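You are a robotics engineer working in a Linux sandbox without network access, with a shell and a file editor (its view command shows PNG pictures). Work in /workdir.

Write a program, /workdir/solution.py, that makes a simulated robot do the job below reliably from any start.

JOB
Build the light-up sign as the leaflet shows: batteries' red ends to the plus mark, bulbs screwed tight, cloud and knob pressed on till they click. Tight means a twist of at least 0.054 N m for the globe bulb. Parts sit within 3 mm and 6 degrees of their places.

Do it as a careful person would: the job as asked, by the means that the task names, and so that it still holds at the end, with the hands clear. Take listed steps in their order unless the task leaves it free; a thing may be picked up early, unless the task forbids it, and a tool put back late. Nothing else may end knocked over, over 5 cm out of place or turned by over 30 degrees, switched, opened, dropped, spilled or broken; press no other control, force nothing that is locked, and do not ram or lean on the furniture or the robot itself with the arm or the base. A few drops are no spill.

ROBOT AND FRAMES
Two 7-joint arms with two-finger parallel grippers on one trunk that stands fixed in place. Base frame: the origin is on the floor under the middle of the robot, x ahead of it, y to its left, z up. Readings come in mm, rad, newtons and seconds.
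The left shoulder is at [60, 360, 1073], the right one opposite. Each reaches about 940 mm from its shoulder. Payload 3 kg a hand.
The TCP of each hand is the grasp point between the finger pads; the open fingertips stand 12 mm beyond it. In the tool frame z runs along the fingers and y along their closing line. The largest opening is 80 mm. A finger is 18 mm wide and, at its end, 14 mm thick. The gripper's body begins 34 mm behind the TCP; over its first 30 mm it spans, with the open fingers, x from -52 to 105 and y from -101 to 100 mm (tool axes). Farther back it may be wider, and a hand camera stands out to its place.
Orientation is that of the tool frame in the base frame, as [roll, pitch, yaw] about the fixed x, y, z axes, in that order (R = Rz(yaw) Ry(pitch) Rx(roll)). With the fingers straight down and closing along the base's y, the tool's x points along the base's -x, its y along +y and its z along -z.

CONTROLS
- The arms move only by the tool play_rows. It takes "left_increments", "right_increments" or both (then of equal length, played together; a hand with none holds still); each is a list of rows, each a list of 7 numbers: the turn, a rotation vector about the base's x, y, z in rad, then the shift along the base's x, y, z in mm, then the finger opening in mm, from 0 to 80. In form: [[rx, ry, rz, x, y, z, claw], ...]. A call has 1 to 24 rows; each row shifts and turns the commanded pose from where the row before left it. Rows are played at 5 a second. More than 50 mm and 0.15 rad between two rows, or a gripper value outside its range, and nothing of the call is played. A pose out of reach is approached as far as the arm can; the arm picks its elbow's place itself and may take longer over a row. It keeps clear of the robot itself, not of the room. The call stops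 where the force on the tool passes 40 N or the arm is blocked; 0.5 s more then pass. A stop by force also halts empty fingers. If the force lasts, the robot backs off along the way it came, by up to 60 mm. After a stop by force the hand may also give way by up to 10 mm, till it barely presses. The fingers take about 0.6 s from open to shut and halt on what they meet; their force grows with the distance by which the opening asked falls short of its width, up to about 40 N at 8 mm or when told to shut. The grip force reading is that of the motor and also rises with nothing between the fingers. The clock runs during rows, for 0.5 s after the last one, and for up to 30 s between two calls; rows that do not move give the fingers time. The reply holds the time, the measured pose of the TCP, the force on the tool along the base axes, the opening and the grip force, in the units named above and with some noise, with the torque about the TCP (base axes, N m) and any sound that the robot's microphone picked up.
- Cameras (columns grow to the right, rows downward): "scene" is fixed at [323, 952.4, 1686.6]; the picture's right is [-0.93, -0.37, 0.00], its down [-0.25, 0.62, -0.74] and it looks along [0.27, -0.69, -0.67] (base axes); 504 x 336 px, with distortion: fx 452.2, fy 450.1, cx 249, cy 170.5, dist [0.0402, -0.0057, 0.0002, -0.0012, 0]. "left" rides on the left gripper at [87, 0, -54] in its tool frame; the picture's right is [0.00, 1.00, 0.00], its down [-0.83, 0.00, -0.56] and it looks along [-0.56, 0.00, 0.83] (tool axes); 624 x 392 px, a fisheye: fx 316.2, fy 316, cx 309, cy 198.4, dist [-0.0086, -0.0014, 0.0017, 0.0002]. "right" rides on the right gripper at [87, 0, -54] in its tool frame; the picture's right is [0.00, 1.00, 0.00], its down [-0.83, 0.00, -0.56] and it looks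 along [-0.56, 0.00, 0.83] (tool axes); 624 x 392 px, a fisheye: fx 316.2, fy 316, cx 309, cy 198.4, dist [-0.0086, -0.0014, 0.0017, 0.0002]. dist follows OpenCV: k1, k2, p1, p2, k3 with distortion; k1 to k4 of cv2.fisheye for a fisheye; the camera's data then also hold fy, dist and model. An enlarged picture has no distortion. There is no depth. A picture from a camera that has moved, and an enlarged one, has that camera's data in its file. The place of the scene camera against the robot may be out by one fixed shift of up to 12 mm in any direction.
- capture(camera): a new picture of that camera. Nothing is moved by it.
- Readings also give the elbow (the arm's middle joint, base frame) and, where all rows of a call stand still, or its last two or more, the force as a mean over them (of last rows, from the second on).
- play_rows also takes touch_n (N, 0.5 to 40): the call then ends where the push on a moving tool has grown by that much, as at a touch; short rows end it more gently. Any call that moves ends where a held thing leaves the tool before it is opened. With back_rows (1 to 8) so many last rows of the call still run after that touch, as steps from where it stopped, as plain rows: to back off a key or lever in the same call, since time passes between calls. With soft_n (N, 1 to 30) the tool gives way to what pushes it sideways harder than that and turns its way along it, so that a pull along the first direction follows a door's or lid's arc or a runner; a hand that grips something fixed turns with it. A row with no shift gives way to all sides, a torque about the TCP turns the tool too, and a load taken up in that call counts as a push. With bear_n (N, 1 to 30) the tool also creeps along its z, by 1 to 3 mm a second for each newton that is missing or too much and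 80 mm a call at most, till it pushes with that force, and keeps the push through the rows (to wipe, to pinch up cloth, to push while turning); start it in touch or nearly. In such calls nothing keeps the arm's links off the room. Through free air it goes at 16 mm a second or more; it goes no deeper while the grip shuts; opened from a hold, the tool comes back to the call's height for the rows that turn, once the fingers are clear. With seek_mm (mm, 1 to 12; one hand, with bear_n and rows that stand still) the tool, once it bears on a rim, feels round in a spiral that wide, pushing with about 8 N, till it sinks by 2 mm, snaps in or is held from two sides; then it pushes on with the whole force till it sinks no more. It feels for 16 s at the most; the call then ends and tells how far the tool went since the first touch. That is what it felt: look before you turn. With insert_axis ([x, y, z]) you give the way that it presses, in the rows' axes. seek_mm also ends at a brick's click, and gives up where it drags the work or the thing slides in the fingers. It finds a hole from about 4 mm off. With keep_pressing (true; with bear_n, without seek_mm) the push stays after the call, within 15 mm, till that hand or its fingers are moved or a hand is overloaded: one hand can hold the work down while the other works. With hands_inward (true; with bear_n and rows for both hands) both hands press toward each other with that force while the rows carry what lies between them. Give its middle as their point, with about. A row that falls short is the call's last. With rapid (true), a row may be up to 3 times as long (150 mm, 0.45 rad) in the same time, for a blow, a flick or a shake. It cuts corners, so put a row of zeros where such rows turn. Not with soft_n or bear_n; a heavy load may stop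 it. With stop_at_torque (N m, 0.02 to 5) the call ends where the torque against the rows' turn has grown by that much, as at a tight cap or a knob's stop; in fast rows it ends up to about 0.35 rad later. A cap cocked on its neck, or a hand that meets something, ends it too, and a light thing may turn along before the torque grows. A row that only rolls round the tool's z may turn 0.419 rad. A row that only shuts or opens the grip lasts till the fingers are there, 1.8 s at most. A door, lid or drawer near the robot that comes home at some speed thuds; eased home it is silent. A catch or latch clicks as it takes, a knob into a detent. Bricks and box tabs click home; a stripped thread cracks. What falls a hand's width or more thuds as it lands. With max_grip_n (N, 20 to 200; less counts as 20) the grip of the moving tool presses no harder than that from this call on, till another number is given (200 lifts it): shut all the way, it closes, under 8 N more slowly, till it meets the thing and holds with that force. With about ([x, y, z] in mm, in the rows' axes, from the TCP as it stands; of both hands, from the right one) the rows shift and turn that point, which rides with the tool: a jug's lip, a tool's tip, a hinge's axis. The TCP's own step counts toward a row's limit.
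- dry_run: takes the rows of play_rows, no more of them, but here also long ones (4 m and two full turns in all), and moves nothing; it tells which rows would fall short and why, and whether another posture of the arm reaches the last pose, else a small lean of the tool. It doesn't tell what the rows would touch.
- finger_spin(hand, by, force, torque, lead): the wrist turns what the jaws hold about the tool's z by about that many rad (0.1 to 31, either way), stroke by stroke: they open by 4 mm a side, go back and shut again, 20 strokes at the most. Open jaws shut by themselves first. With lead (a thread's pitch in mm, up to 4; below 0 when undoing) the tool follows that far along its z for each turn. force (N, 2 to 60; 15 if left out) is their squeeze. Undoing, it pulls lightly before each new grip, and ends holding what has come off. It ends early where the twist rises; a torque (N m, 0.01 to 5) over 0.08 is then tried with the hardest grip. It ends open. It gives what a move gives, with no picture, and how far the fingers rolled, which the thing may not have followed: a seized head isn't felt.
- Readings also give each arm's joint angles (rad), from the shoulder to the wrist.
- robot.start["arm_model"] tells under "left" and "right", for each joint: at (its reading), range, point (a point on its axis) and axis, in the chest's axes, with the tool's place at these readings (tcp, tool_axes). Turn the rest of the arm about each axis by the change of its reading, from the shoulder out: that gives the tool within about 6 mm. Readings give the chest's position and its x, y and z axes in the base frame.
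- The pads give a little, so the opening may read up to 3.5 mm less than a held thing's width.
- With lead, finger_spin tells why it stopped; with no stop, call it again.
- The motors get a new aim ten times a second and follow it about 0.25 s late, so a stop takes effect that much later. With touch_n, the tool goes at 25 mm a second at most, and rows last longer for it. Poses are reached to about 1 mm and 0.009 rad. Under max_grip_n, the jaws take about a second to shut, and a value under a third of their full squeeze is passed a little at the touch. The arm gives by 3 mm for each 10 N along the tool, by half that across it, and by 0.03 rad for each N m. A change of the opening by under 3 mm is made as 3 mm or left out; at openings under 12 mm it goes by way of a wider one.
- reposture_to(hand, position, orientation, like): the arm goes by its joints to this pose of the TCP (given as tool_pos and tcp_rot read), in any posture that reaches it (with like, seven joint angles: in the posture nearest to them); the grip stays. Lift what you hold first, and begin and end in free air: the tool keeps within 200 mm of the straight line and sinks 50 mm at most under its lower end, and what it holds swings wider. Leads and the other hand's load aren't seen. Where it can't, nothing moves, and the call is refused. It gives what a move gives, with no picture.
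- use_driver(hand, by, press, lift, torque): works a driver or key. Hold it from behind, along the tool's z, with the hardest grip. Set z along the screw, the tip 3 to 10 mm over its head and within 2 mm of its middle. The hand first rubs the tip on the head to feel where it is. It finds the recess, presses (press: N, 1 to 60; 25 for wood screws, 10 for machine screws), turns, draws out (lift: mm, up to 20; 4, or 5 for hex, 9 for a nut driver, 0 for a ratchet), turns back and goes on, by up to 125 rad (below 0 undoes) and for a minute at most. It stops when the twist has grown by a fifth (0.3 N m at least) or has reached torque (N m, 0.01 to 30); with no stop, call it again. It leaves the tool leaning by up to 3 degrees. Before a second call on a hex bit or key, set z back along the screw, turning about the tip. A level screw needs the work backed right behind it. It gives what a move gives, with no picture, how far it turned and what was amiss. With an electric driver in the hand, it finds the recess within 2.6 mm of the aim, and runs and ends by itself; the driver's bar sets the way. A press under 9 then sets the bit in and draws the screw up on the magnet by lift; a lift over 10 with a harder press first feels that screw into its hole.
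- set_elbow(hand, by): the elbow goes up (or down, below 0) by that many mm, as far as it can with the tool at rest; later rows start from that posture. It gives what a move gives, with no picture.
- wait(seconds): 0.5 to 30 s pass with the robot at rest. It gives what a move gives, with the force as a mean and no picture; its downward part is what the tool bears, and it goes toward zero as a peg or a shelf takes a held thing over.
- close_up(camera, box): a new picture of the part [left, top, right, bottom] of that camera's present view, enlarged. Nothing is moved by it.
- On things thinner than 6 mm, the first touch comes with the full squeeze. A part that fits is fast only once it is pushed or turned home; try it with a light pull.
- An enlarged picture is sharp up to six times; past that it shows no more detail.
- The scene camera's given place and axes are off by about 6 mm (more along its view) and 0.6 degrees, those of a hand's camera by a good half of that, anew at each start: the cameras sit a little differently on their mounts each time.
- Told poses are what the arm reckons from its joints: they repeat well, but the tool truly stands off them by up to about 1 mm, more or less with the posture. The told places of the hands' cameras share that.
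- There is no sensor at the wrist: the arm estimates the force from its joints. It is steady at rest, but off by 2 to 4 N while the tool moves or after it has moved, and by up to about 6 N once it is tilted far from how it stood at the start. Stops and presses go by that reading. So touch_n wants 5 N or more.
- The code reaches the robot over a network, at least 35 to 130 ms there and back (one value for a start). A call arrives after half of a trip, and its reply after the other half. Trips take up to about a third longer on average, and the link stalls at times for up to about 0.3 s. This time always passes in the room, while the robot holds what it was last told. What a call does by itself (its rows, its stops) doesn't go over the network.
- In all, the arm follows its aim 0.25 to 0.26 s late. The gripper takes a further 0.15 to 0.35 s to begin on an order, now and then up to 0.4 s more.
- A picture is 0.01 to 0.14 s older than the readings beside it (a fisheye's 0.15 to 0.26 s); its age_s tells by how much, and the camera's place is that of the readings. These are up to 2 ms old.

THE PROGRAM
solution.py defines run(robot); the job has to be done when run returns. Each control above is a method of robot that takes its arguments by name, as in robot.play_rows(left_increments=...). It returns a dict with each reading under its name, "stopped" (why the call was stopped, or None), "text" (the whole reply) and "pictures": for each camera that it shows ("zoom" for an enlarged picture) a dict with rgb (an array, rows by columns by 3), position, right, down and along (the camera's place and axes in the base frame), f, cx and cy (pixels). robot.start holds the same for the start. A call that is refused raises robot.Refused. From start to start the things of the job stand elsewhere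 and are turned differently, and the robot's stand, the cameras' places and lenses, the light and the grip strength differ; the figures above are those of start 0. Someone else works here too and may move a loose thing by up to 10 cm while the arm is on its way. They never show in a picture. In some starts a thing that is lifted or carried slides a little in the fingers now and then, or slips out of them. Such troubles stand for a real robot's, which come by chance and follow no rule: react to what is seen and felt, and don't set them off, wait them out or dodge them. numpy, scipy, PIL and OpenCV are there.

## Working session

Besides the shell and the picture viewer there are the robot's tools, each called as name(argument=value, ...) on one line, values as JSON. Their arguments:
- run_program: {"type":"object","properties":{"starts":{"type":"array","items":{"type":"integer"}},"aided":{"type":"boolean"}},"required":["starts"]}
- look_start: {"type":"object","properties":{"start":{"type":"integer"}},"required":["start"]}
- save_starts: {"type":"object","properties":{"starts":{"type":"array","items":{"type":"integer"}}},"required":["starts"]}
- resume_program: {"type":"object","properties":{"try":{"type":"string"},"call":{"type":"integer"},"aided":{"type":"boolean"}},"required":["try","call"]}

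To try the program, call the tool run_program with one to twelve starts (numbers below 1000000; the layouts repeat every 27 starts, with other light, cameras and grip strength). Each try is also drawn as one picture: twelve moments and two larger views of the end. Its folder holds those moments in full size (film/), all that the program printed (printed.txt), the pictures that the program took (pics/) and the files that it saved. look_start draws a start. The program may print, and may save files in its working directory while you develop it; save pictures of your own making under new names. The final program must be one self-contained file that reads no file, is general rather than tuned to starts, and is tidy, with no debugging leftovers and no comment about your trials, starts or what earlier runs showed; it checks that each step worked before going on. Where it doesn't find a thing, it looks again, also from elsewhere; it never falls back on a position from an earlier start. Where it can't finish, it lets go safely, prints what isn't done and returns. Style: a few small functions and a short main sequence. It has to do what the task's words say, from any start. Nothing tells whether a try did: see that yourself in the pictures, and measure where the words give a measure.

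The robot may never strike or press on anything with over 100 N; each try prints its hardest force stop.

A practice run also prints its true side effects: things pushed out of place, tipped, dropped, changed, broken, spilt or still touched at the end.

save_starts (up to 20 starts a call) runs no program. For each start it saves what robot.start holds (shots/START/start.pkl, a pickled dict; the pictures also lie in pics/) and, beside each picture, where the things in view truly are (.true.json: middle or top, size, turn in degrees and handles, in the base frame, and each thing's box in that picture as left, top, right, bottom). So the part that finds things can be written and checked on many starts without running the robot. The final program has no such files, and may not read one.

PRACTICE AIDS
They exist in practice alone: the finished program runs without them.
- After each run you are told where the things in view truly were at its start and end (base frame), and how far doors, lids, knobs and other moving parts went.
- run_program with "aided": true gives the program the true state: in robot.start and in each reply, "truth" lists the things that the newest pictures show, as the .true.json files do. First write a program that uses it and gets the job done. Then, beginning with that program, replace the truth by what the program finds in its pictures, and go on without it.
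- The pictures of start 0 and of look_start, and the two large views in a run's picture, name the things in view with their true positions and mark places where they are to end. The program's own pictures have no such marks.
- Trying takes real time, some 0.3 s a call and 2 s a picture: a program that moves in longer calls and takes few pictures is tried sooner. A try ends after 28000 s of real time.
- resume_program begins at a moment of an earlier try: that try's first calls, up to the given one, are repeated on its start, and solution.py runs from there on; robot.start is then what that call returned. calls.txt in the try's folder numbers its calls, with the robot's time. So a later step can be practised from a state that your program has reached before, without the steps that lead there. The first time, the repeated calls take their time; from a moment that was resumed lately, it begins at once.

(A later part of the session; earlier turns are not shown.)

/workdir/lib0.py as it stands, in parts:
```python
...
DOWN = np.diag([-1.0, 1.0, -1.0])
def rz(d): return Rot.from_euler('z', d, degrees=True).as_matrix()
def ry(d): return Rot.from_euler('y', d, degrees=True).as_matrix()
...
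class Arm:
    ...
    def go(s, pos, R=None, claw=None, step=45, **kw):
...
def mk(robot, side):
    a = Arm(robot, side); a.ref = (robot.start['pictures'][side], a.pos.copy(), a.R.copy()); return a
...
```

View /workdir/pics/v1.png

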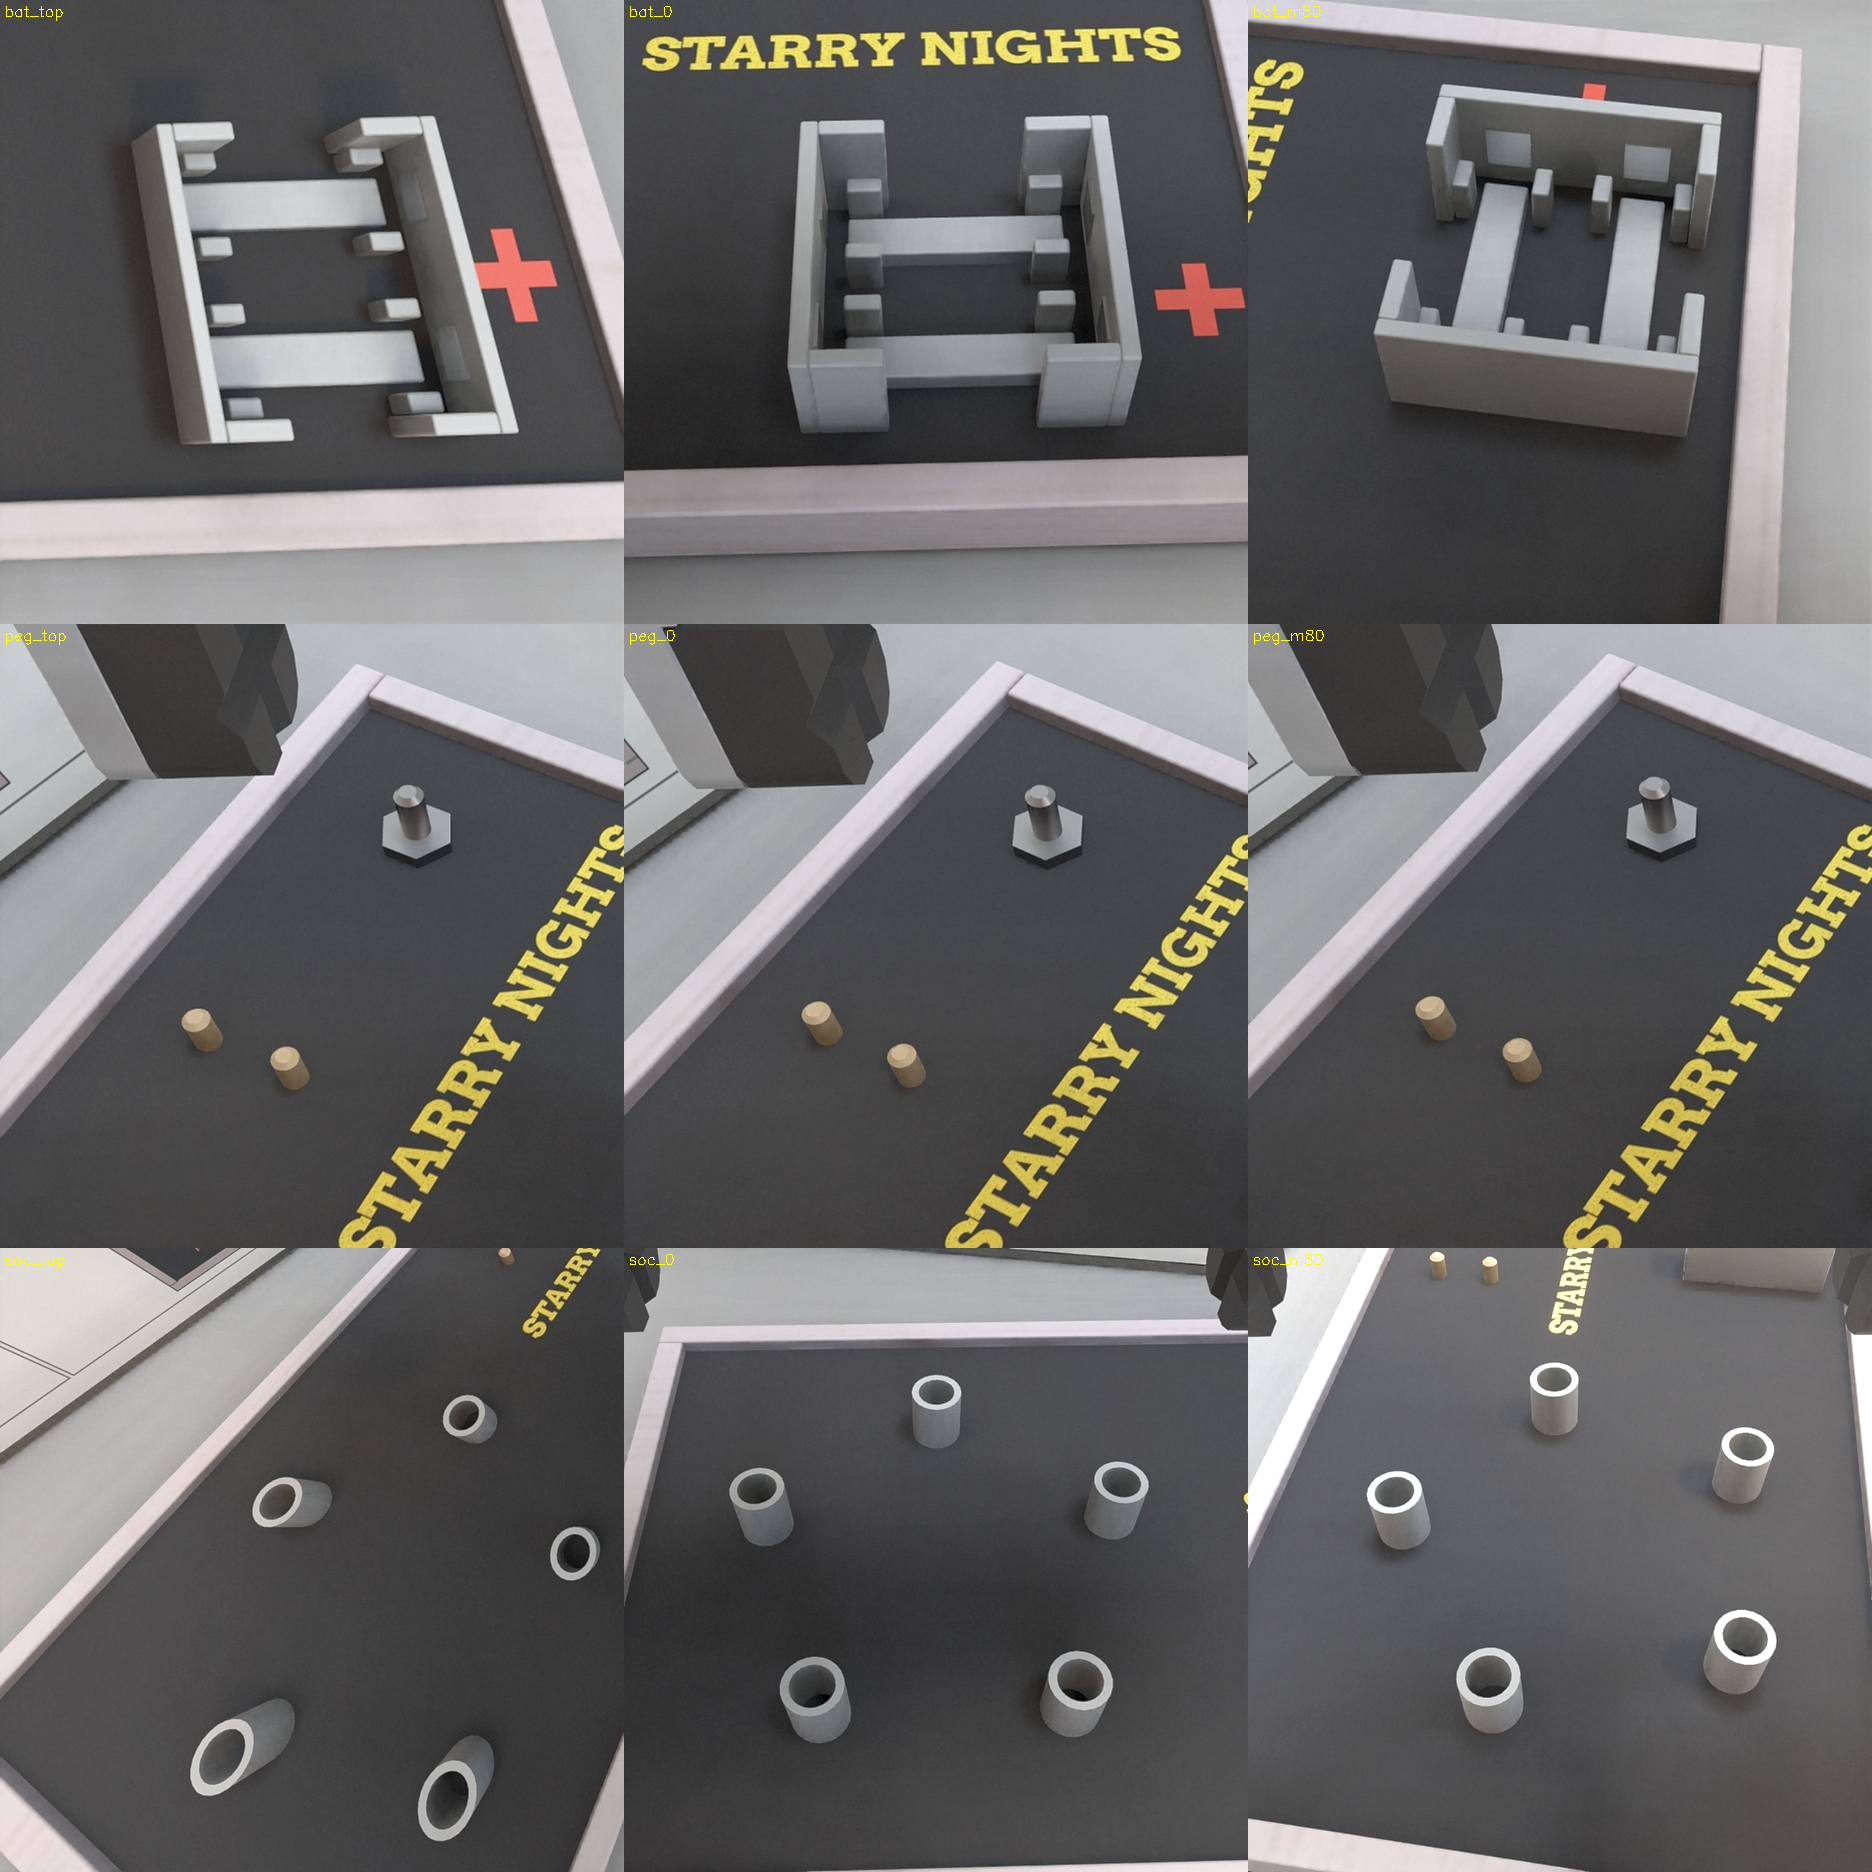

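View /workdir/pics/v2.png

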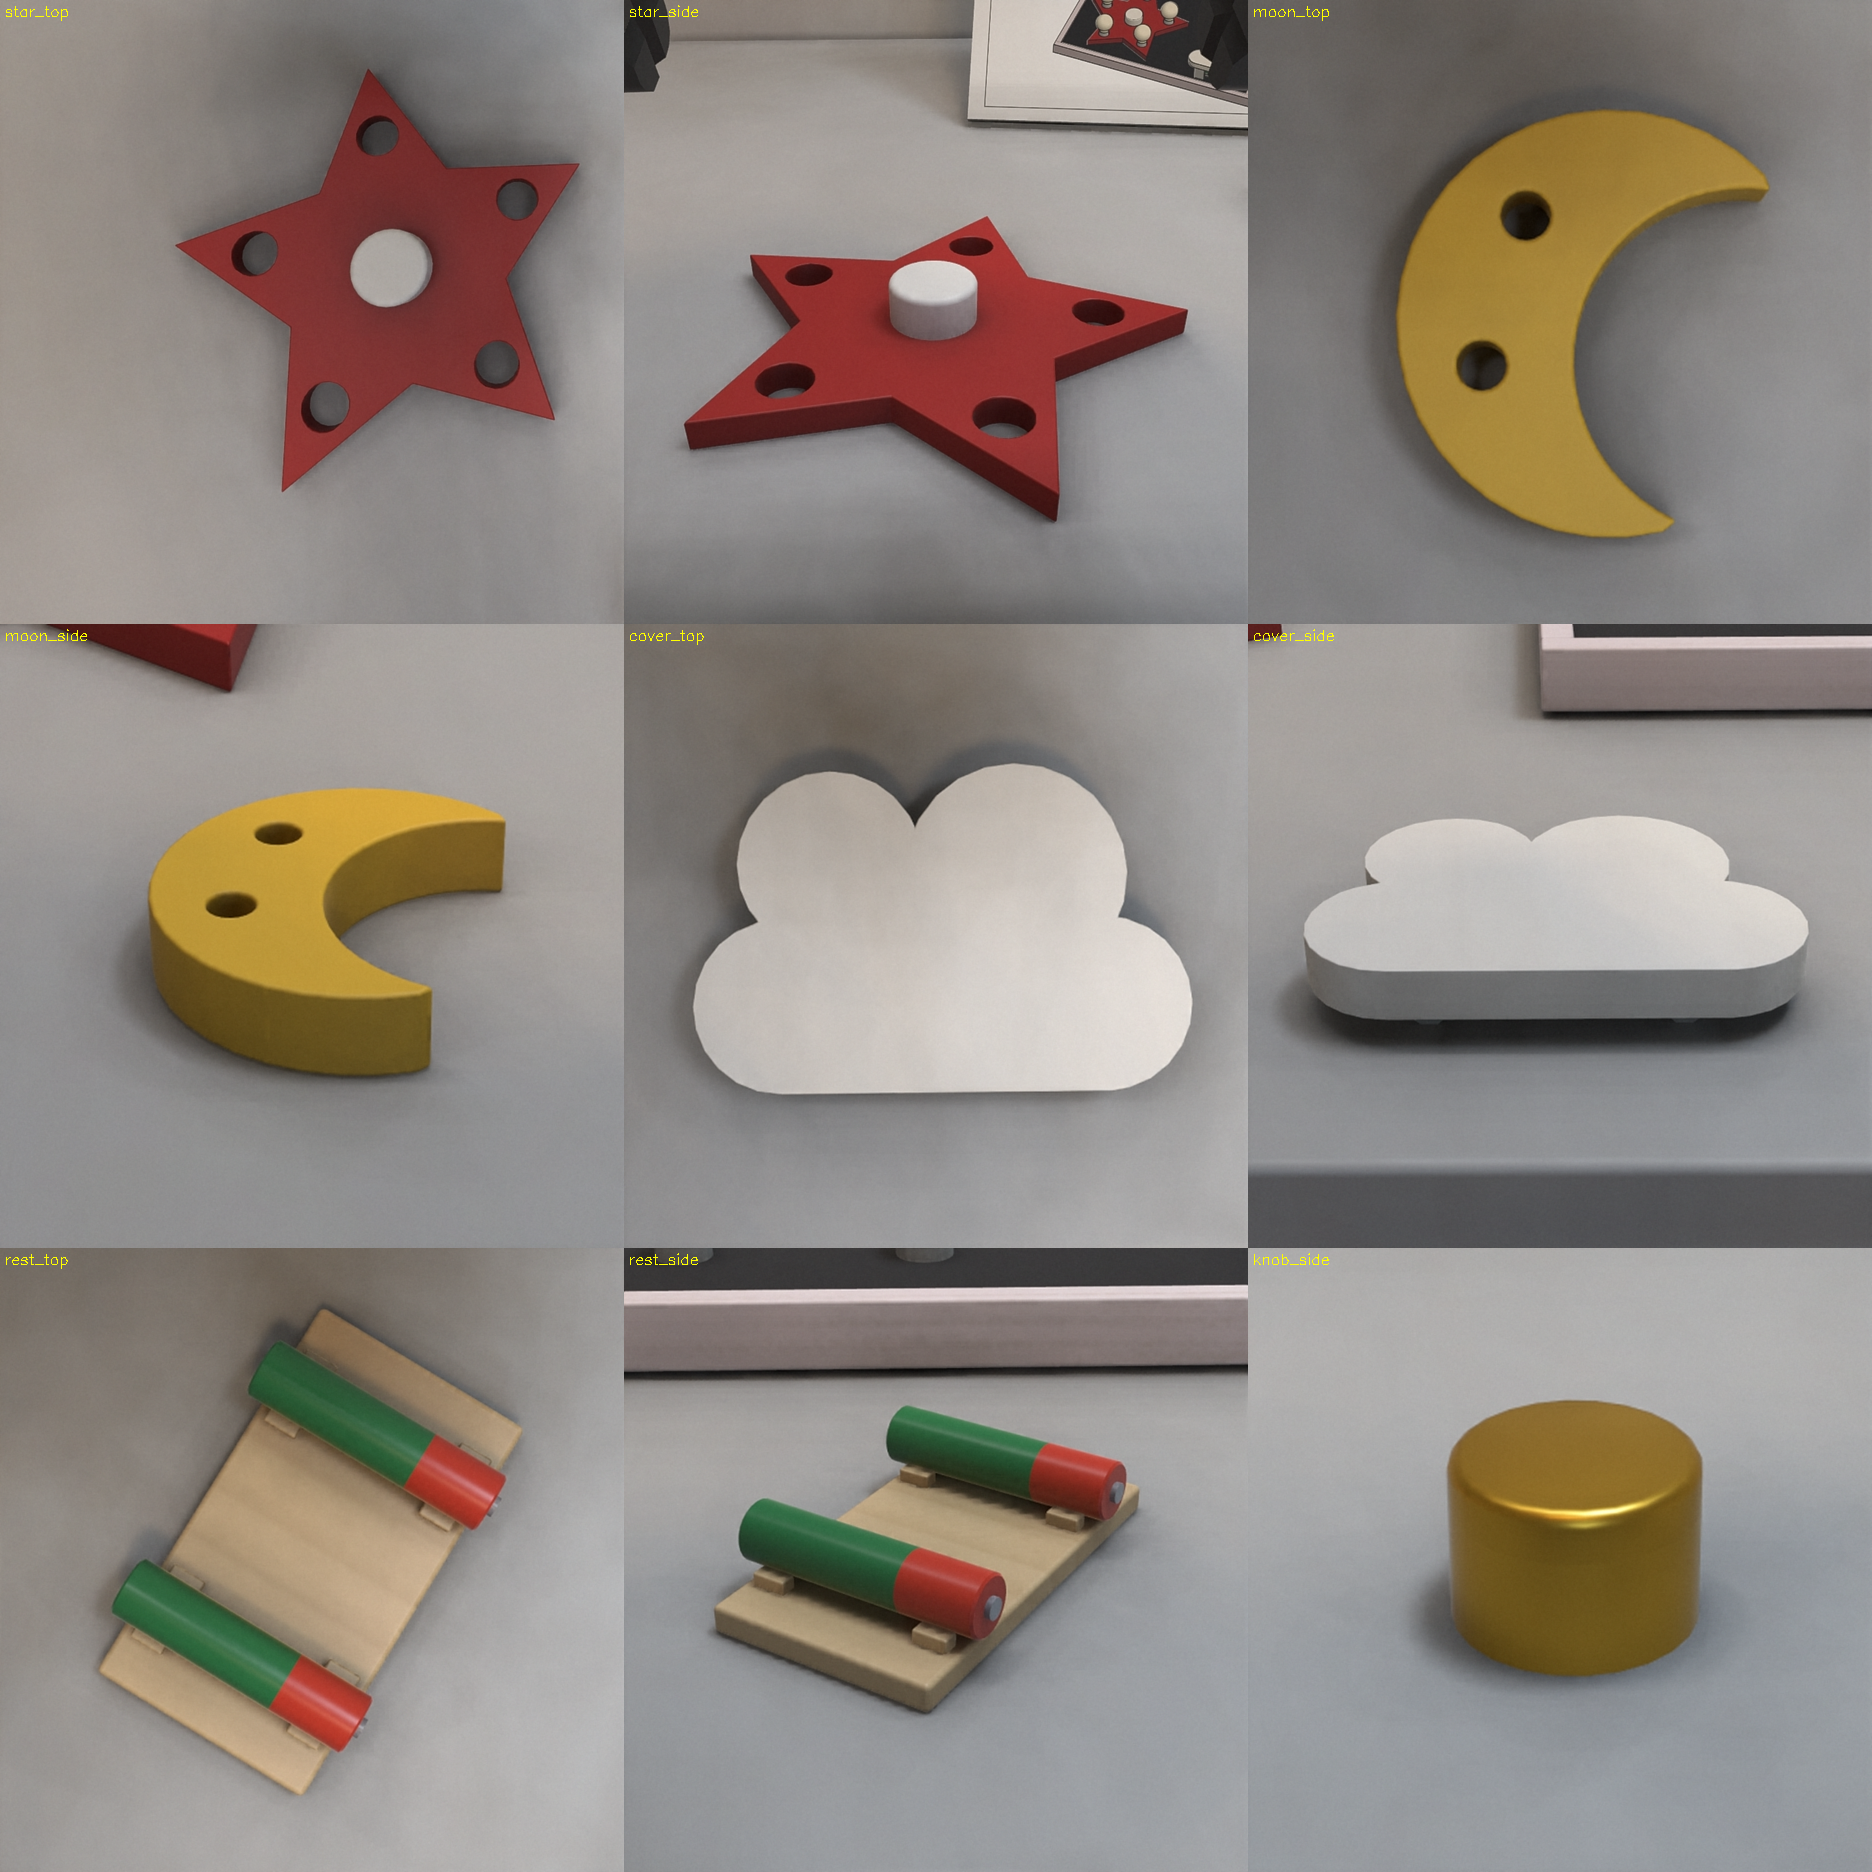

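View /workdir/pics/v3.png

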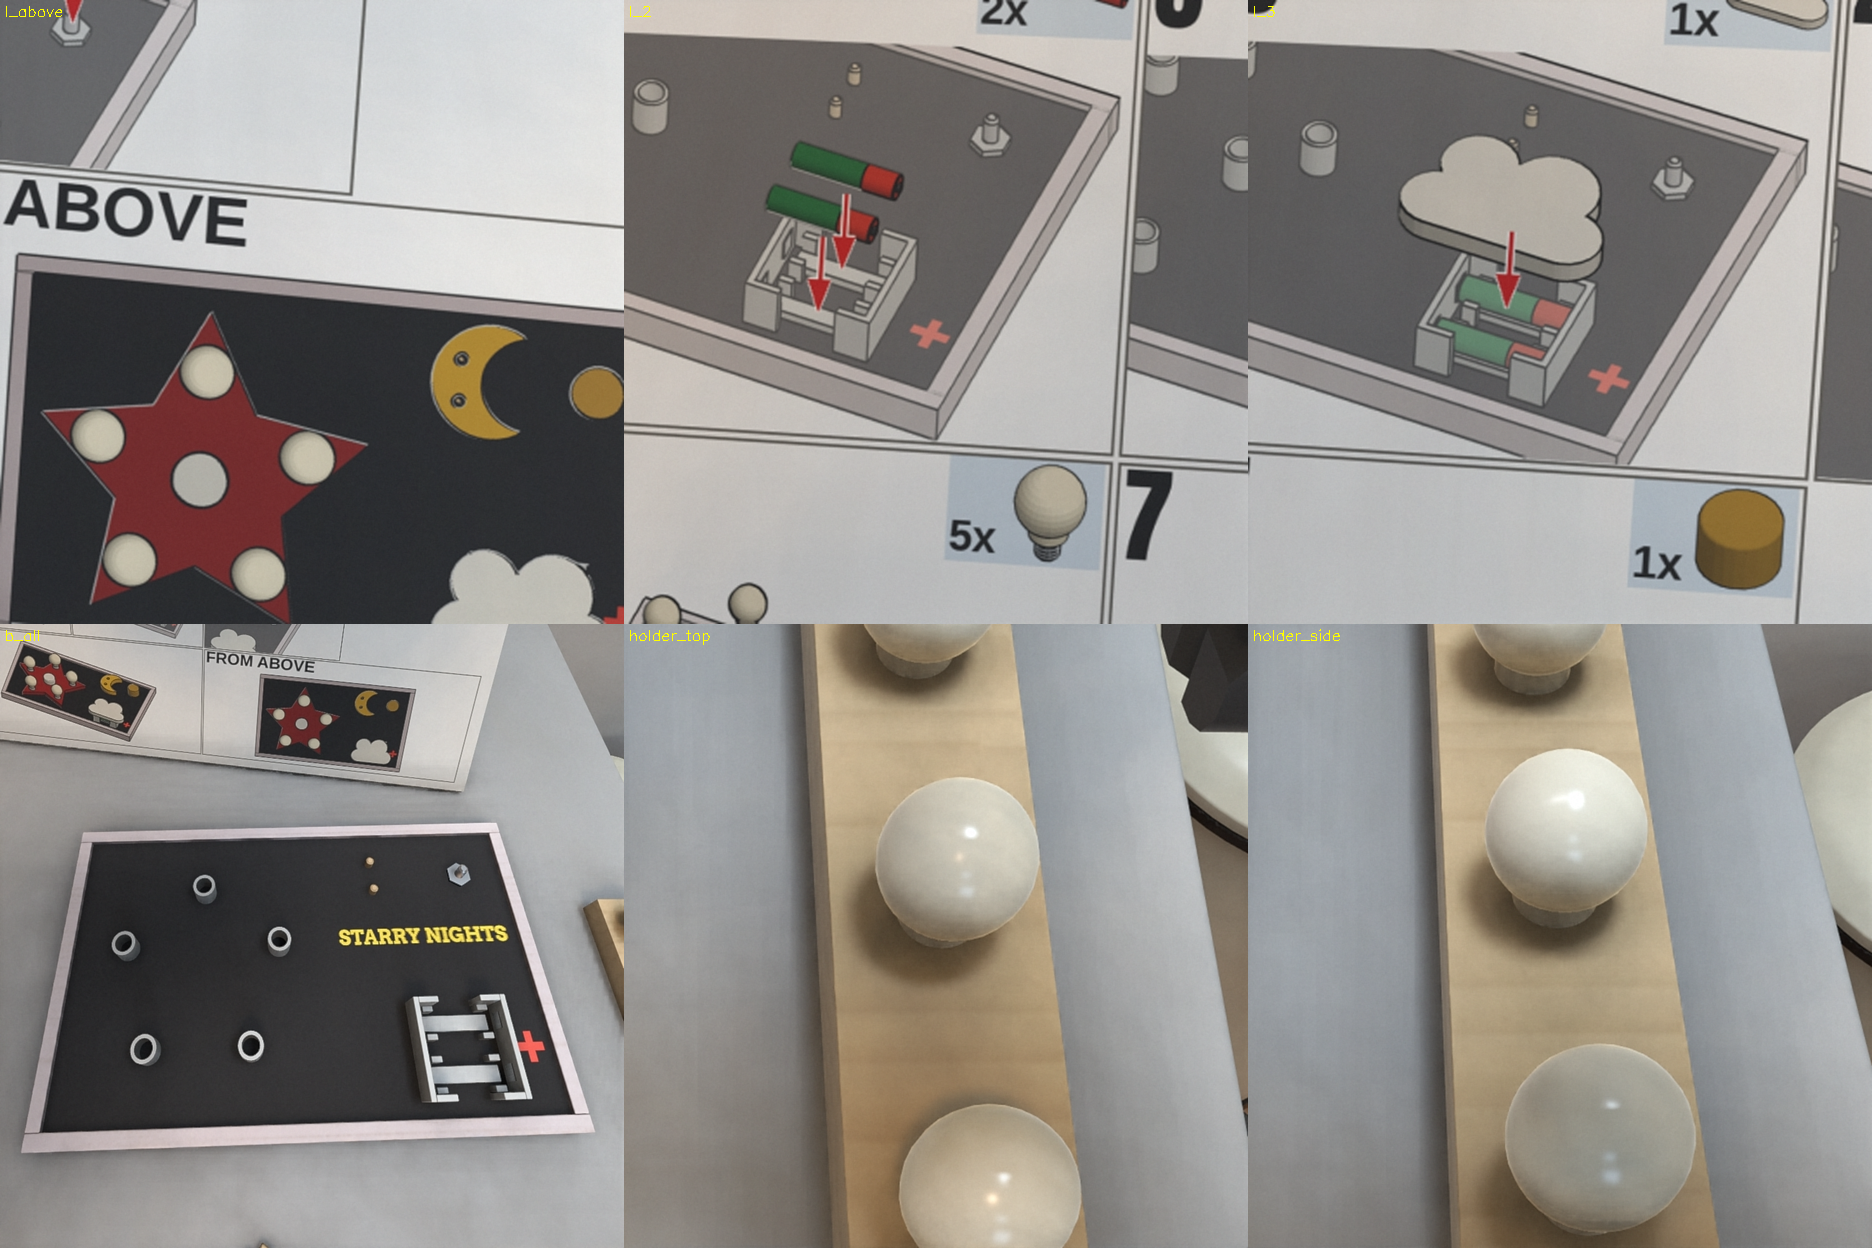

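```bash
cd /workdir; cut -c1-260 runs/003_start6/printed.txt | grep -v "times;" | head -30; cat runs/003_start6/calls.txt | head -30; python3 -c "
import pickle,numpy as np
from scipy.spatial.transform import Rotation as Rot
np.set_printoptions(precision=1,suppress=True)
for n in 'b_all bat_top bat_0 bat_m80 peg_top peg_0 peg_m80 soc_top soc_0 soc_m80 star_top holder_top holder_side'.split():
    p=pickle.load(open('runs/003_start6/%s.pkl'%n,'rb')); pos,R=p['tool']
    w=pos-207*R[:,2]
    print(n,pos,Rot.from_matrix(R@np.diag([-1,1,-1])).as_euler('xyz',degrees=True), np.hypot(pos[0]-60,pos[1]-360).round(), np.hypot(w[0]-60,w[1]-360).round(), w[2].round())
"
```

```text
1 1.4 s play_rows
2 1.5 s close_up
3 1.6 s close_up
4 1.7 s close_up
5 3.2 s play_rows
6 3.3 s close_up
7 4.1 s play_rows
8 4.2 s close_up
9 6.3 s play_rows
10 6.4 s close_up
11 9.0 s play_rows
12 9.1 s close_up
13 10.3 s play_rows
14 10.4 s close_up
15 11.2 s play_rows
16 11.3 s close_up
17 12.1 s play_rows
18 12.1 s close_up
19 13.1 s play_rows
20 13.2 s close_up
21 15.4 s play_rows
22 15.5 s close_up
23 18.3 s play_rows
24 18.4 s close_up
25 20.6 s play_rows
26 20.6 s close_up
27 23.2 s play_rows
28 23.2 s close_up
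29 25.2 s play_rows
30 25.3 s close_up
b_all [ 803.2   92.6 1040.6] [-0.2 -1.1  0. ] 790.0 786.0 1248.0
bat_top [ 801.6   91.2 1038. ] [-0.3 -0.7 -0. ] 789.0 786.0 1245.0
bat_0 [711.8 -14.8 870.9] [-0.  -0.2  0.2] 752.0 751.0 1078.0
bat_m80 [732.8   9.7 871.1] [  0.1   0.4 -80.4] 759.0 759.0 1078.0
peg_top [758.9   5.9 872.2] [ -3.2   5.6 -65.2] 783.0 807.0 1078.0
peg_0 [759.6   6.3 872.5] [ -2.7   5.6 -61.6] 784.0 806.0 1078.0
peg_m80 [762.    6.8 872.5] [ -2.8   5.1 -62.2] 786.0 807.0 1078.0
soc_top [762.1   8.1 872. ] [ -2.8   5.1 -62.2] 785.0 806.0 1078.0
soc_0 [759.2 131.3 866.4] [0.  0.  0.4] 736.0 736.0 1073.0
soc_m80 [780.7 156.5 865.9] [ -0.    0.3 -80.2] 749.0 749.0 1073.0
star_top [786.5 293.8 888.1] [ -5.5  19.6 -29.6] 730.0 801.0 1082.0
holder_top [ 646.9 -102.8  882.6] [-0.  12.3 -0.3] 747.0 783.0 1085.0
holder_side [ 634.6 -115.7  872.6] [ 0.2  1.  -0. ] 746.0 749.0 1080.0
```

```bash
cd /workdir; cat lib0.py > solution.py; cat >> solution.py <<'E'
def dry(arm, pos, R):
    d = np.array(pos, float) - arm.pos
    w = Rot.from_matrix(R @ arm.R.T).as_rotvec()
    rep = arm.r.dry_run(**{arm.side + '_increments': [[*map(float, w), *map(float, d), 80]]})
    return rep
def run(robot):
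    L = mk(robot, 'left'); R = mk(robot, 'right')
    first = True
    for a, sy, az in ((L, 360, -20), (R, -360, 20)):
        for tilt, yaw in ((0, 0), (15, 0), (30, 0)):
            for r in (760, 780, 790, 800, 810, 830, 850, 870):
                P = np.array([60 + r * np.cos(np.radians(az)), sy + r * np.sin(np.radians(az)), 775])
                rep = dry(a, P, rz(az) @ ry(-tilt) @ rz(yaw) @ DOWN)
                if first: print(rep); first = False
                print(a.side, tilt, r, rep['text'][:300].replace('\n', ' | '))
E
```

```text
(no output)
```

run_program(starts=[0], aided=true)

```text
start 0: the program ran to its end; ended at 6 s after 48 calls; force stops 0; side effects: none; picture: runs/004_start0/film.png
truly, at the start (base frame, mm): sign board middle [825.0, 69.0, 757.0], turned -84.0 degrees; large star middle [755.0, 353.0, 751.0], turned -87.0 degrees; crescent moon middle [603.0, 304.0, 745.0], turned -107.0 degrees; globe bulb middle [608.0, -132.0, 767.0], turned -96.0 degrees; globe bulb middle [663.0, -137.0, 767.0], turned -96.0 degrees; globe bulb middle [717.0, -143.0, 767.0], turned -96.0 degrees; globe bulb middle [772.0, -148.0, 767.0], turned -96.0 degrees; globe bulb middle [827.0, -154.0, 767.0], turned -96.0 degrees; small battery middle [601.0, 42.0, 751.0], turned -69.0 degrees; small battery middle [640.0, 57.0, 751.0], turned -69.0 degrees; cloud cover middle [616.0, 159.0, 747.0], turned -61.0 degrees; dimmer knob middle [630.0, -33.0, 748.0], turned -99.0 degrees; bulb holder middle [717.0, -143.0, 749.0], turned -96.0 degrees; battery rest middle [621.0, 50.0, 744.0], turned -69.0 degrees
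truly, at the end (base frame, mm): sign board middle [825.0, 69.0, 757.0], turned -84.0 degrees; large star middle [755.0, 353.0, 751.0], turned -87.0 degrees; crescent moon middle [603.0, 304.0, 745.0], turned -107.0 degrees; globe bulb middle [608.0, -132.0, 767.0], turned -96.0 degrees; globe bulb middle [663.0, -137.0, 767.0], turned -96.0 degrees; globe bulb middle [717.0, -143.0, 767.0], turned -96.0 degrees; globe bulb middle [772.0, -148.0, 767.0], turned -96.0 degrees; globe bulb middle [827.0, -154.0, 767.0], turned -96.0 degrees; small battery middle [601.0, 42.0, 751.0], turned -69.0 degrees; small battery middle [640.0, 57.0, 751.0], turned -69.0 degrees; cloud cover middle [616.0, 159.0, 747.0], turned -61.0 degrees; dimmer knob middle [630.0, -33.0, 748.0], turned -99.0 degrees; bulb holder middle [717.0, -143.0, 749.0], turned -96.0 degrees; battery rest middle [621.0, 50.0, 744.0], turned -69.0 degrees
t hand would fall short: row 1 (row 1: the arm is stretched; short by 64.0 mm and 0.052 rad; no clear posture reaches the last pose from here)
left 0 870 left hand would fall short: row 1 (row 1: the arm is stretched; short by 90.0 mm and 0.07 rad; no clear posture reaches the last pose from here)
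left 15 760 every row is in reach
left 15 780 every row is in reach
left 15 790 every row is in reach
left 15 800 every row is in reach
left 15 810 every row is in reach
left 15 830 every row is in reach
left 15 850 every row is in reach
left 15 870 left hand would fall short: row 1 (row 1: the arm is stretched; short by 31.0 mm and 0.035 rad; no clear posture reaches the last pose from here)
left 30 760 every row is in reach
left 30 780 every row is in reach
left 30 790 every row is in reach
left 30 800 every row is in reach
left 30 810 every row is in reach
left 30 830 every row is in reach
left 30 850 every row is in reach
left 30 870 every row is in reach
right 0 760 every row is in reach
right 0 780 every row is in reach
right 0 790 every row is in reach
right 0 800 every row is in reach
right 0 810 right hand would fall short: row 1 (row 1: the arm is stretched; short by 10.0 mm and 0.0 rad; no clear posture reaches the last pose from here; it does with the tool turned by [0.175, -0.489, 0.0] rad about the base axes)
right 0 830 right hand would fall short: row 1 (row 1: the arm is stretched; short by 34.0 mm and 0.035 rad; no clear posture reaches the last pose from here)
right 0 850 right hand would fall short: row 1 (row 1: the arm is stretched; short by 59.0 mm and 0.052 rad; no clear posture reaches the last pose from here)
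right 0 870 right hand would fall short: row 1 (row 1: the arm is stretched; short by 82.0 mm and 0.052 rad; no clear posture reaches the last pose from here)
right 15 760 every row is in reach
right 15 780 every row is in reach
right 15 790 every row is in reach
right 15 800 every row is in reach
right 15 810 every row is in reach
right 15 830 every row is in reach
right 15 850 every row is in reach
right 15 870 right hand would fall short: row 1 (row 1: the arm is stretched; short by 28.0 mm and 0.017 rad; no clear posture reaches the last pose from here)
right 30 760 every row is in reach
right 30 780 every row is in reach
right 30 790 every row is in reach
right 30 800 every row is in reach
right 30 810 every row is in reach
right 30 830 every row is in reach
right 30 850 every row is in reach
right 30 870 every row is in reach
```

```bash
cd /workdir; cat lib0.py > solution.py; cat >> solution.py <<'E'
def tr(rep, name): return [(t['centre'], t['yaw']) for t in rep['truth'] if t['name'] == name]
def short(a, rep): print(' ', a.pos, a.force, a.opening, rep['stopped'], [l for l in rep['text'].split('\n') if not l.startswith(('left', 'right', 'chest', 'time'))])
def run(robot):
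    L = mk(robot, 'left'); R = mk(robot, 'right')
    T = {t['name']: t for t in robot.start['truth']}
    b = np.array(T['sign board']['centre']); Rb = rz(T['sign board']['yaw'])
    def B(x, y, z): return np.r_[(b + Rb @ [x, y, 0])[:2], z]
    L.go(B(-30, -70, 800), DOWN, claw=0)
    rep = L.go(B(-30, -70, 750), step=5, touch_n=6); short(L, rep)
    L.go(B(-30, -70, 800))
    L.go(B(-180, -10, 800), DOWN)
    rep = L.go(B(-180, -10, 740), step=5, touch_n=6); short(L, rep)
    L.go(L.pos + [0, 0, 4])
    rep = L.go(B(-145, -10, L.pos[2]), step=3, touch_n=15); short(L, rep)
    L.go(L.pos + [0, 10, 0]); L.go(L.pos + [-50, 0, 200])
    rep = robot.capture(camera='left'); print(tr(rep, 'sign board'))
    h = np.array(T['bulb holder']['centre'])
    R.go([h[0] + 27, h[1] - 50, 850], DOWN, claw=0)
    R.go([h[0] + 27, h[1] - 50, 760])
    rep = R.go([h[0] + 27, h[1] - 15, 760], step=3, touch_n=15); short(R, rep)
    R.go(R.pos + [0, -10, 0]); R.go(R.pos + [-50, 0, 200])
    rep = robot.capture(camera='right'); print(tr(rep, 'bulb holder'))
E
```

```text
(no output)
```

run_program(starts=[6], aided=true)

```text
start 6: the program ran to its end; ended at 25 s after 16 calls; force stops 0; side effects: none; picture: runs/005_start6/film.png
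truly, at the start (base frame, mm): sign board middle [786.0, 71.0, 757.0], turned -89.0 degrees; large star middle [761.0, 368.0, 751.0], turned -106.0 degrees; crescent moon middle [599.0, 329.0, 745.0], turned -107.0 degrees; globe bulb middle [582.0, -146.0, 767.0], turned -90.0 degrees; globe bulb middle [637.0, -146.0, 767.0], turned -90.0 degrees; globe bulb middle [692.0, -146.0, 767.0], turned -90.0 degrees; globe bulb middle [747.0, -146.0, 767.0], turned -90.0 degrees; globe bulb middle [802.0, -147.0, 767.0], turned -90.0 degrees; small battery middle [598.0, 108.0, 751.0], turned -122.0 degrees; small battery middle [633.0, 85.0, 751.0], turned -122.0 degrees; cloud cover middle [585.0, 216.0, 747.0], turned -90.0 degrees; dimmer knob middle [576.0, -11.0, 748.0], turned -101.0 degrees; bulb holder middle [692.0, -146.0, 749.0], turned -90.0 degrees; battery rest middle [616.0, 97.0, 744.0], turned -122.0 degrees; leaflet middle [1036.0, 130.0, 873.0], turned -98.0 degrees
truly, at the end (base frame, mm): sign board middle [787.0, 55.0, 757.0], turned -89.0 degrees; large star middle [761.0, 368.0, 751.0], turned -106.0 degrees; crescent moon middle [599.0, 329.0, 745.0], turned -107.0 degrees; globe bulb middle [581.0, -142.0, 767.0], turned -84.0 degrees; globe bulb middle [636.0, -137.0, 767.0], turned -85.0 degrees; globe bulb middle [691.0, -132.0, 767.0], turned -85.0 degrees; globe bulb middle [745.0, -127.0, 767.0], turned -85.0 degrees; globe bulb middle [800.0, -122.0, 767.0], turned -85.0 degrees; small battery middle [598.0, 108.0, 751.0], turned -122.0 degrees; small battery middle [633.0, 85.0, 751.0], turned -122.0 degrees; cloud cover middle [585.0, 216.0, 747.0], turned -90.0 degrees; dimmer knob middle [576.0, -11.0, 748.0], turned -101.0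 degrees; bulb holder middle [691.0, -131.0, 749.0], turned -85.0 degrees; battery rest middle [616.0, 97.0, 744.0], turned -122.0 degrees; leaflet middle [1036.0, 130.0, 873.0], turned -98.0 degrees
STOP stopped in row 9 (left hand): the force on the tool changed by as much as was asked; the commanded pose now lies on the row's line, as far along as the tool got
  [715.9  99.6 767. ] [-0.6  1.7  1. ] 0.0 stopped in row 9 (left hand): the force on the tool changed by as much as was asked; the commanded pose now lies on the row's line, as far along as the tool got ["stopped in row 9 (left hand): the force on the tool changed by as much as was asked; the commanded pose now lies on the row's line, as far along as the tool got"]
STOP stopped in row 12 (left hand): the force on the tool changed by as much as was asked; the commanded pose now lies on the row's line, as far along as the tool got
  [773.  251.9 753.1] [-1.6  1.8  1.3] 0.0 stopped in row 12 (left hand): the force on the tool changed by as much as was asked; the commanded pose now lies on the row's line, as far along as the tool got ["stopped in row 12 (left hand): the force on the tool changed by as much as was asked; the commanded pose now lies on the row's line, as far along as the tool got"]
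  [775.2 217.6 757.3] [0.5 4.1 0.9] 0.0 None []
[([787.0, 55.0, 757.0], -89.0)]
  [ 718.4 -161.4  760.5] [-0.4  3.4  0.2] 0.0 None []
[([691.0, -131.0, 749.0], -85.0)]
```

```bash
cd /workdir
cat > lib1.py <<'E'
import numpy as np, cv2, pickle, json
from scipy.spatial.transform import Rotation as Rot
np.set_printoptions(precision=2, suppress=True, linewidth=200)
DOWN = np.diag([-1.0, 1.0, -1.0])
def rz(d): return Rot.from_euler('z', d, degrees=True).as_matrix()
def ry(d): return Rot.from_euler('y', d, degrees=True).as_matrix()
def rx(d): return Rot.from_euler('x', d, degrees=True).as_matrix()
def extra(rep): return [l for l in rep['text'].split('\n') if not l.startswith(('left_', 'right_', 'chest', 'time', 'left joints', 'right joints'))]
def project_fish(pic, P):
    d = np.atleast_2d(P) - pic['position']
    x, y, z = d @ pic['right'], d @ pic['down'], d @ pic['along']
    r = np.hypot(x, y); th = np.arctan2(r, z); k = pic['dist']
    td = th * (1 + k[0]*th**2 + k[1]*th**4 + k[2]*th**6 + k[3]*th**8)
    s = td / np.maximum(r, 1e-9)
    return np.c_[pic['cx'] + pic['f'] * x * s, pic['cy'] + pic['fy'] * y * s]
def save(name, pic):
    cv2.imwrite(name + '.png', pic['rgb'][:, :, ::-1])
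    pickle.dump(pic, open(name + '.pkl', 'wb'))
class Arm:
    def __init__(s, robot, side):
        s.r, s.side = robot, side
        s.sh = np.array([60, 360 if side == 'left' else -360, 1073.])
        s.take(robot.start); s.claw = float(np.clip(s.opening,0,80))
        s.yaw = s.getyaw(0)
        pic = robot.start['pictures'].get(side) if robot.start.get('pictures') else None
        if pic is None: pic = robot.capture(camera=side)['pictures'][side]
        s.ref = (pic, s.pos.copy(), s.R.copy())
    def getyaw(s, near):
        w = Rot.from_matrix(s.R @ DOWN).as_quat(); y = np.degrees(2 * np.arctan2(w[2], w[3]))
        return near + (y - near + 180) % 360 - 180
    def take(s, rep):
        s.rep = rep
        s.pos = np.array(rep[s.side + '_tool_pos'], float)
        s.R = Rot.from_euler('xyz', rep[s.side + '_tcp_rot']).as_matrix()
        s.opening = rep[s.side + '_opening']; s.force=np.array(rep[s.side+'_force']); s.torque=np.array(rep[s.side+'_ft_torque'])
        return rep
    def say(s, tag=''):
        print(tag, 't=%.1f' % s.rep['time'], s.pos, 'F', s.force, 'T', s.torque, 'op', s.opening, 'gf', s.rep[s.side + '_gripper_force'], [e[:330] for e in extra(s.rep)])
    def play(s, rows, **kw):
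        return s.take(s.r.play_rows(**{s.side + '_increments': [[float(v) for v in r] for r in rows]}, **kw))
    def ori(s, pos, yaw, lean):
        d = np.array(pos, float) - s.sh; az = np.degrees(np.arctan2(d[1], d[0]))
        return rz(az) @ ry(-lean) @ rz(yaw - az) @ DOWN
    def go(s, pos, yaw=None, lean=0, claw=None, step=40, still=0, R=None, **kw):
        if claw is not None: s.claw = claw
        pos = np.array(pos, float); d = pos - s.pos
        if yaw is None and R is None:
            Rs = None; n = int(max(1, np.ceil(np.linalg.norm(d) / step)))
            rows = [[0, 0, 0, *(d / n), s.claw]] * n
        else:
            R1 = s.ori(pos, yaw, lean) if R is None else R
            y0 = s.getyaw(s.yaw); dy = (yaw - y0) if yaw is not None else 0
            w = Rot.from_matrix(rz(-dy) @ R1 @ s.R.T).as_rotvec()
            n = int(max(1, np.ceil(np.linalg.norm(d) / step), np.ceil((abs(np.radians(dy)) + np.linalg.norm(w)) / 0.14)))
            Rs = [rz(dy * i / n) @ Rot.from_rotvec(w * i / n).as_matrix() for i in range(n + 1)]
            rows = [[*Rot.from_matrix(Rs[i + 1] @ Rs[i].T).as_rotvec(), *(d / n), s.claw] for i in range(n)]
            if yaw is not None: s.yaw = yaw
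        rows = rows + [[0, 0, 0, 0, 0, 0, s.claw]] * still
        for i in range(0, len(rows), 24):
            rep = s.play(rows[i:i + 24], **kw)
            if rep['stopped'] or 'short' in rep['text']:
                if 'touch_n' not in kw: s.say('STOP')
                break
        return rep
    def grip(s, claw, n=1, **kw):
        s.claw = claw
        return s.play([[0, 0, 0, 0, 0, 0, claw]] * n, **kw)
    def cam(s):
        pic, p0, R0 = s.ref
        M = s.R @ R0.T
        c = dict(pic); c['position'] = s.pos + M @ (pic['position'] - p0)
        for k in ('right', 'down', 'along'): c[k] = M @ pic[k]
        return c
    def zoom(s, P, size, name=None):
        c = s.cam()
        u, v = project_fish(c, P)[0]
        h = max(20, 0.5 * size * c['f'] / np.linalg.norm(np.array(P) - c['position']))
        box = [max(0,u - h), max(0,v - h), min(623,u + h), min(391,v + h)]
        rep = s.r.close_up(camera=s.side, box=[int(b) for b in box])
        pic = rep['pictures']['zoom']; pic['tool'] = (s.pos.copy(), s.R.copy()); pic['truth'] = rep.get('truth')
        if name: save(name, pic)
        return pic
E
cat lib1.py > solution.py; cat >> solution.py <<'E'
def run(robot):
    L = Arm(robot, 'left')
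    T = {t['name']: t for t in robot.start['truth']}
    b = np.array(T['sign board']['centre']); Rb = rz(T['sign board']['yaw'])
    def B(x, y, z): return np.r_[(b + Rb @ [x, y, 0])[:2], z]
    S = B(-68, 0, 772)
    k = 0
    for yaw, lean, dz, off in ((0, 0, 200, 0), (100, 0, 100, 0), (50, 0, 100, 0), (0, 0, 100, 0), (0, 20, 100, 30), (-60, 0, 100, 0), (-120, 0, 100, 0), (-180, 0, 100, 0), (-180, 20, 100, 0), (-180, 0, 60, -30), (-90, 15, 70, 0), (0, 0, 60, 0)):
        tgt = S + [off, 0, dz]
        L.go(tgt, yaw, lean, still=2); print(k, L.pos - tgt, np.degrees(Rot.from_matrix(L.R @ L.ori(tgt, yaw, lean).T).as_rotvec()), L.force)
        L.zoom(S, 150, 's%02d' % k)
        if k in (0, 4, 8): L.zoom(B(0, 0, 754), 380, 'w%02d' % k)
        k += 1
    X = B(95, -48, 765)
    for k, (yaw, lean, dz, off) in enumerate(((0, 0, 100, 0), (0, 0, 110, 55), (-90, 0, 90, 0), (-180, 0, 90, 0), (-180, 15, 120, -20), (90, 0, 90, 0))):
        L.go(X + [off, 0, dz], yaw, lean, still=2); L.zoom(X, 95, 'x%02d' % k)
    Pg = B(85, 55, 760)
    for k, (yaw, lean, dz, off) in enumerate(((0, 0, 100, [-50, 40]), (-90, 10, 90, [-20, 40]), (-180, 20, 100, [-10, 20]), (-135, 20, 70, [-10, 20]))):
        L.go(Pg + [*off, dz], yaw, lean, still=2); L.zoom(Pg, 110, 'p%02d' % k)
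    for nm, sz in (('large star', 175), ('crescent moon', 70), ('cloud cover', 100), ('battery rest', 100), ('dimmer knob', 50)):
        P = np.array(T[nm]['centre'])
        for k, (yaw, off) in enumerate(((0, 40), (-90, 0), (-180, 0))):
            L.go(P + [off, 0, 110], yaw, 0, still=2); L.zoom(P, sz, nm.split()[1] + '%d' % k)
    L.go([650, 100, 1050], 0, still=2); save('over', robot.capture(camera='left')['pictures']['left'])
E
```

```text
(no output)
```

run_program(starts=[2], aided=true)

```text
start 2: the program ran to its end; ended at 144 s after 85 calls; force stops 0; side effects: none; picture: runs/006_start2/film.png
truly, at the start (base frame, mm): sign board middle [766.0, 85.0, 757.0], turned -89.0 degrees; large star middle [795.0, 355.0, 751.0], turned -92.0 degrees; crescent moon middle [637.0, 379.0, 745.0], turned -107.0 degrees; globe bulb middle [581.0, -136.0, 767.0], turned -90.0 degrees; globe bulb middle [636.0, -136.0, 767.0], turned -90.0 degrees; globe bulb middle [691.0, -136.0, 767.0], turned -90.0 degrees; globe bulb middle [746.0, -137.0, 767.0], turned -90.0 degrees; globe bulb middle [801.0, -137.0, 767.0], turned -90.0 degrees; small battery middle [578.0, 75.0, 751.0], turned -87.0 degrees; small battery middle [620.0, 77.0, 751.0], turned -87.0 degrees; cloud cover middle [599.0, 206.0, 747.0], turned -76.0 degrees; dimmer knob middle [584.0, 20.0, 748.0], turned -54.0 degrees; bulb holder middle [691.0, -136.0, 749.0], turned -90.0 degrees; battery rest middle [599.0, 76.0, 744.0], turned -87.0 degrees
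truly, at the end (base frame, mm): sign board middle [766.0, 85.0, 757.0], turned -89.0 degrees; large star middle [795.0, 355.0, 751.0], turned -92.0 degrees; crescent moon middle [637.0, 379.0, 745.0], turned -107.0 degrees; globe bulb middle [581.0, -136.0, 767.0], turned -90.0 degrees; globe bulb middle [636.0, -136.0, 767.0], turned -90.0 degrees; globe bulb middle [691.0, -136.0, 767.0], turned -90.0 degrees; globe bulb middle [746.0, -137.0, 767.0], turned -90.0 degrees; globe bulb middle [801.0, -137.0, 767.0], turned -90.0 degrees; small battery middle [578.0, 75.0, 751.0], turned -87.0 degrees; small battery middle [620.0, 77.0, 751.0], turned -87.0 degrees; cloud cover middle [599.0, 206.0, 747.0], turned -76.0 degrees; dimmer knob middle [584.0, 20.0, 748.0], turned -54.0 degrees; bulb holder middle [691.0, -136.0, 749.0], turned -90.0 degrees; battery rest middle [599.0, 76.0, 744.0], turned -87.0 degrees
0 [ 0.69  0.11 -0.7 ] [ 0.09 -0.   -0.09] [-1.9 -0.1  0.4]
1 [-0.71 -0.19  1.2 ] [-0.24  0.05  0.01] [-1.3 -1.3  2.8]
2 [-0.61 -0.39 -0.4 ] [ 0.25 -0.33 -0.  ] [-1.5 -0.1  0.3]
3 [-0.21  1.01  0.4 ] [-0.03  0.4   0.21] [-1.  -1.  -0.1]
4 [0.19 0.01 0.1 ] [-0.06 -0.2  -0.08] [-0.7  0.  -0.3]
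5 [ 0.49 -0.29  0.4 ] [-0.02  0.03  0.09] [-0.7 -0.4  0.9]
6 [-0.11 -0.29  0.  ] [-0.05 -0.08 -0.18] [-1.9 -1.3  0.8]
7 [-0.31 -0.49 -0.4 ] [ 0.09 -0.11  0.29] [-1.5 -0.2 -0.2]
8 [-0.01  0.21  0.3 ] [ 0.14  0.14 -0.02] [-0.5 -0.5  1.2]
9 [-0.01  0.01  0.4 ] [-0.21 -0.23 -0.  ] [-1.5 -0.1  1.4]
10 [-0.61  0.31 -0.1 ] [-0.11  0.06 -0.15] [-1.5  0.5 -0.2]
11 [-0.71 -0.39 -0.8 ] [0.21 0.   0.09] [-1.2  0.4  1.7]
```

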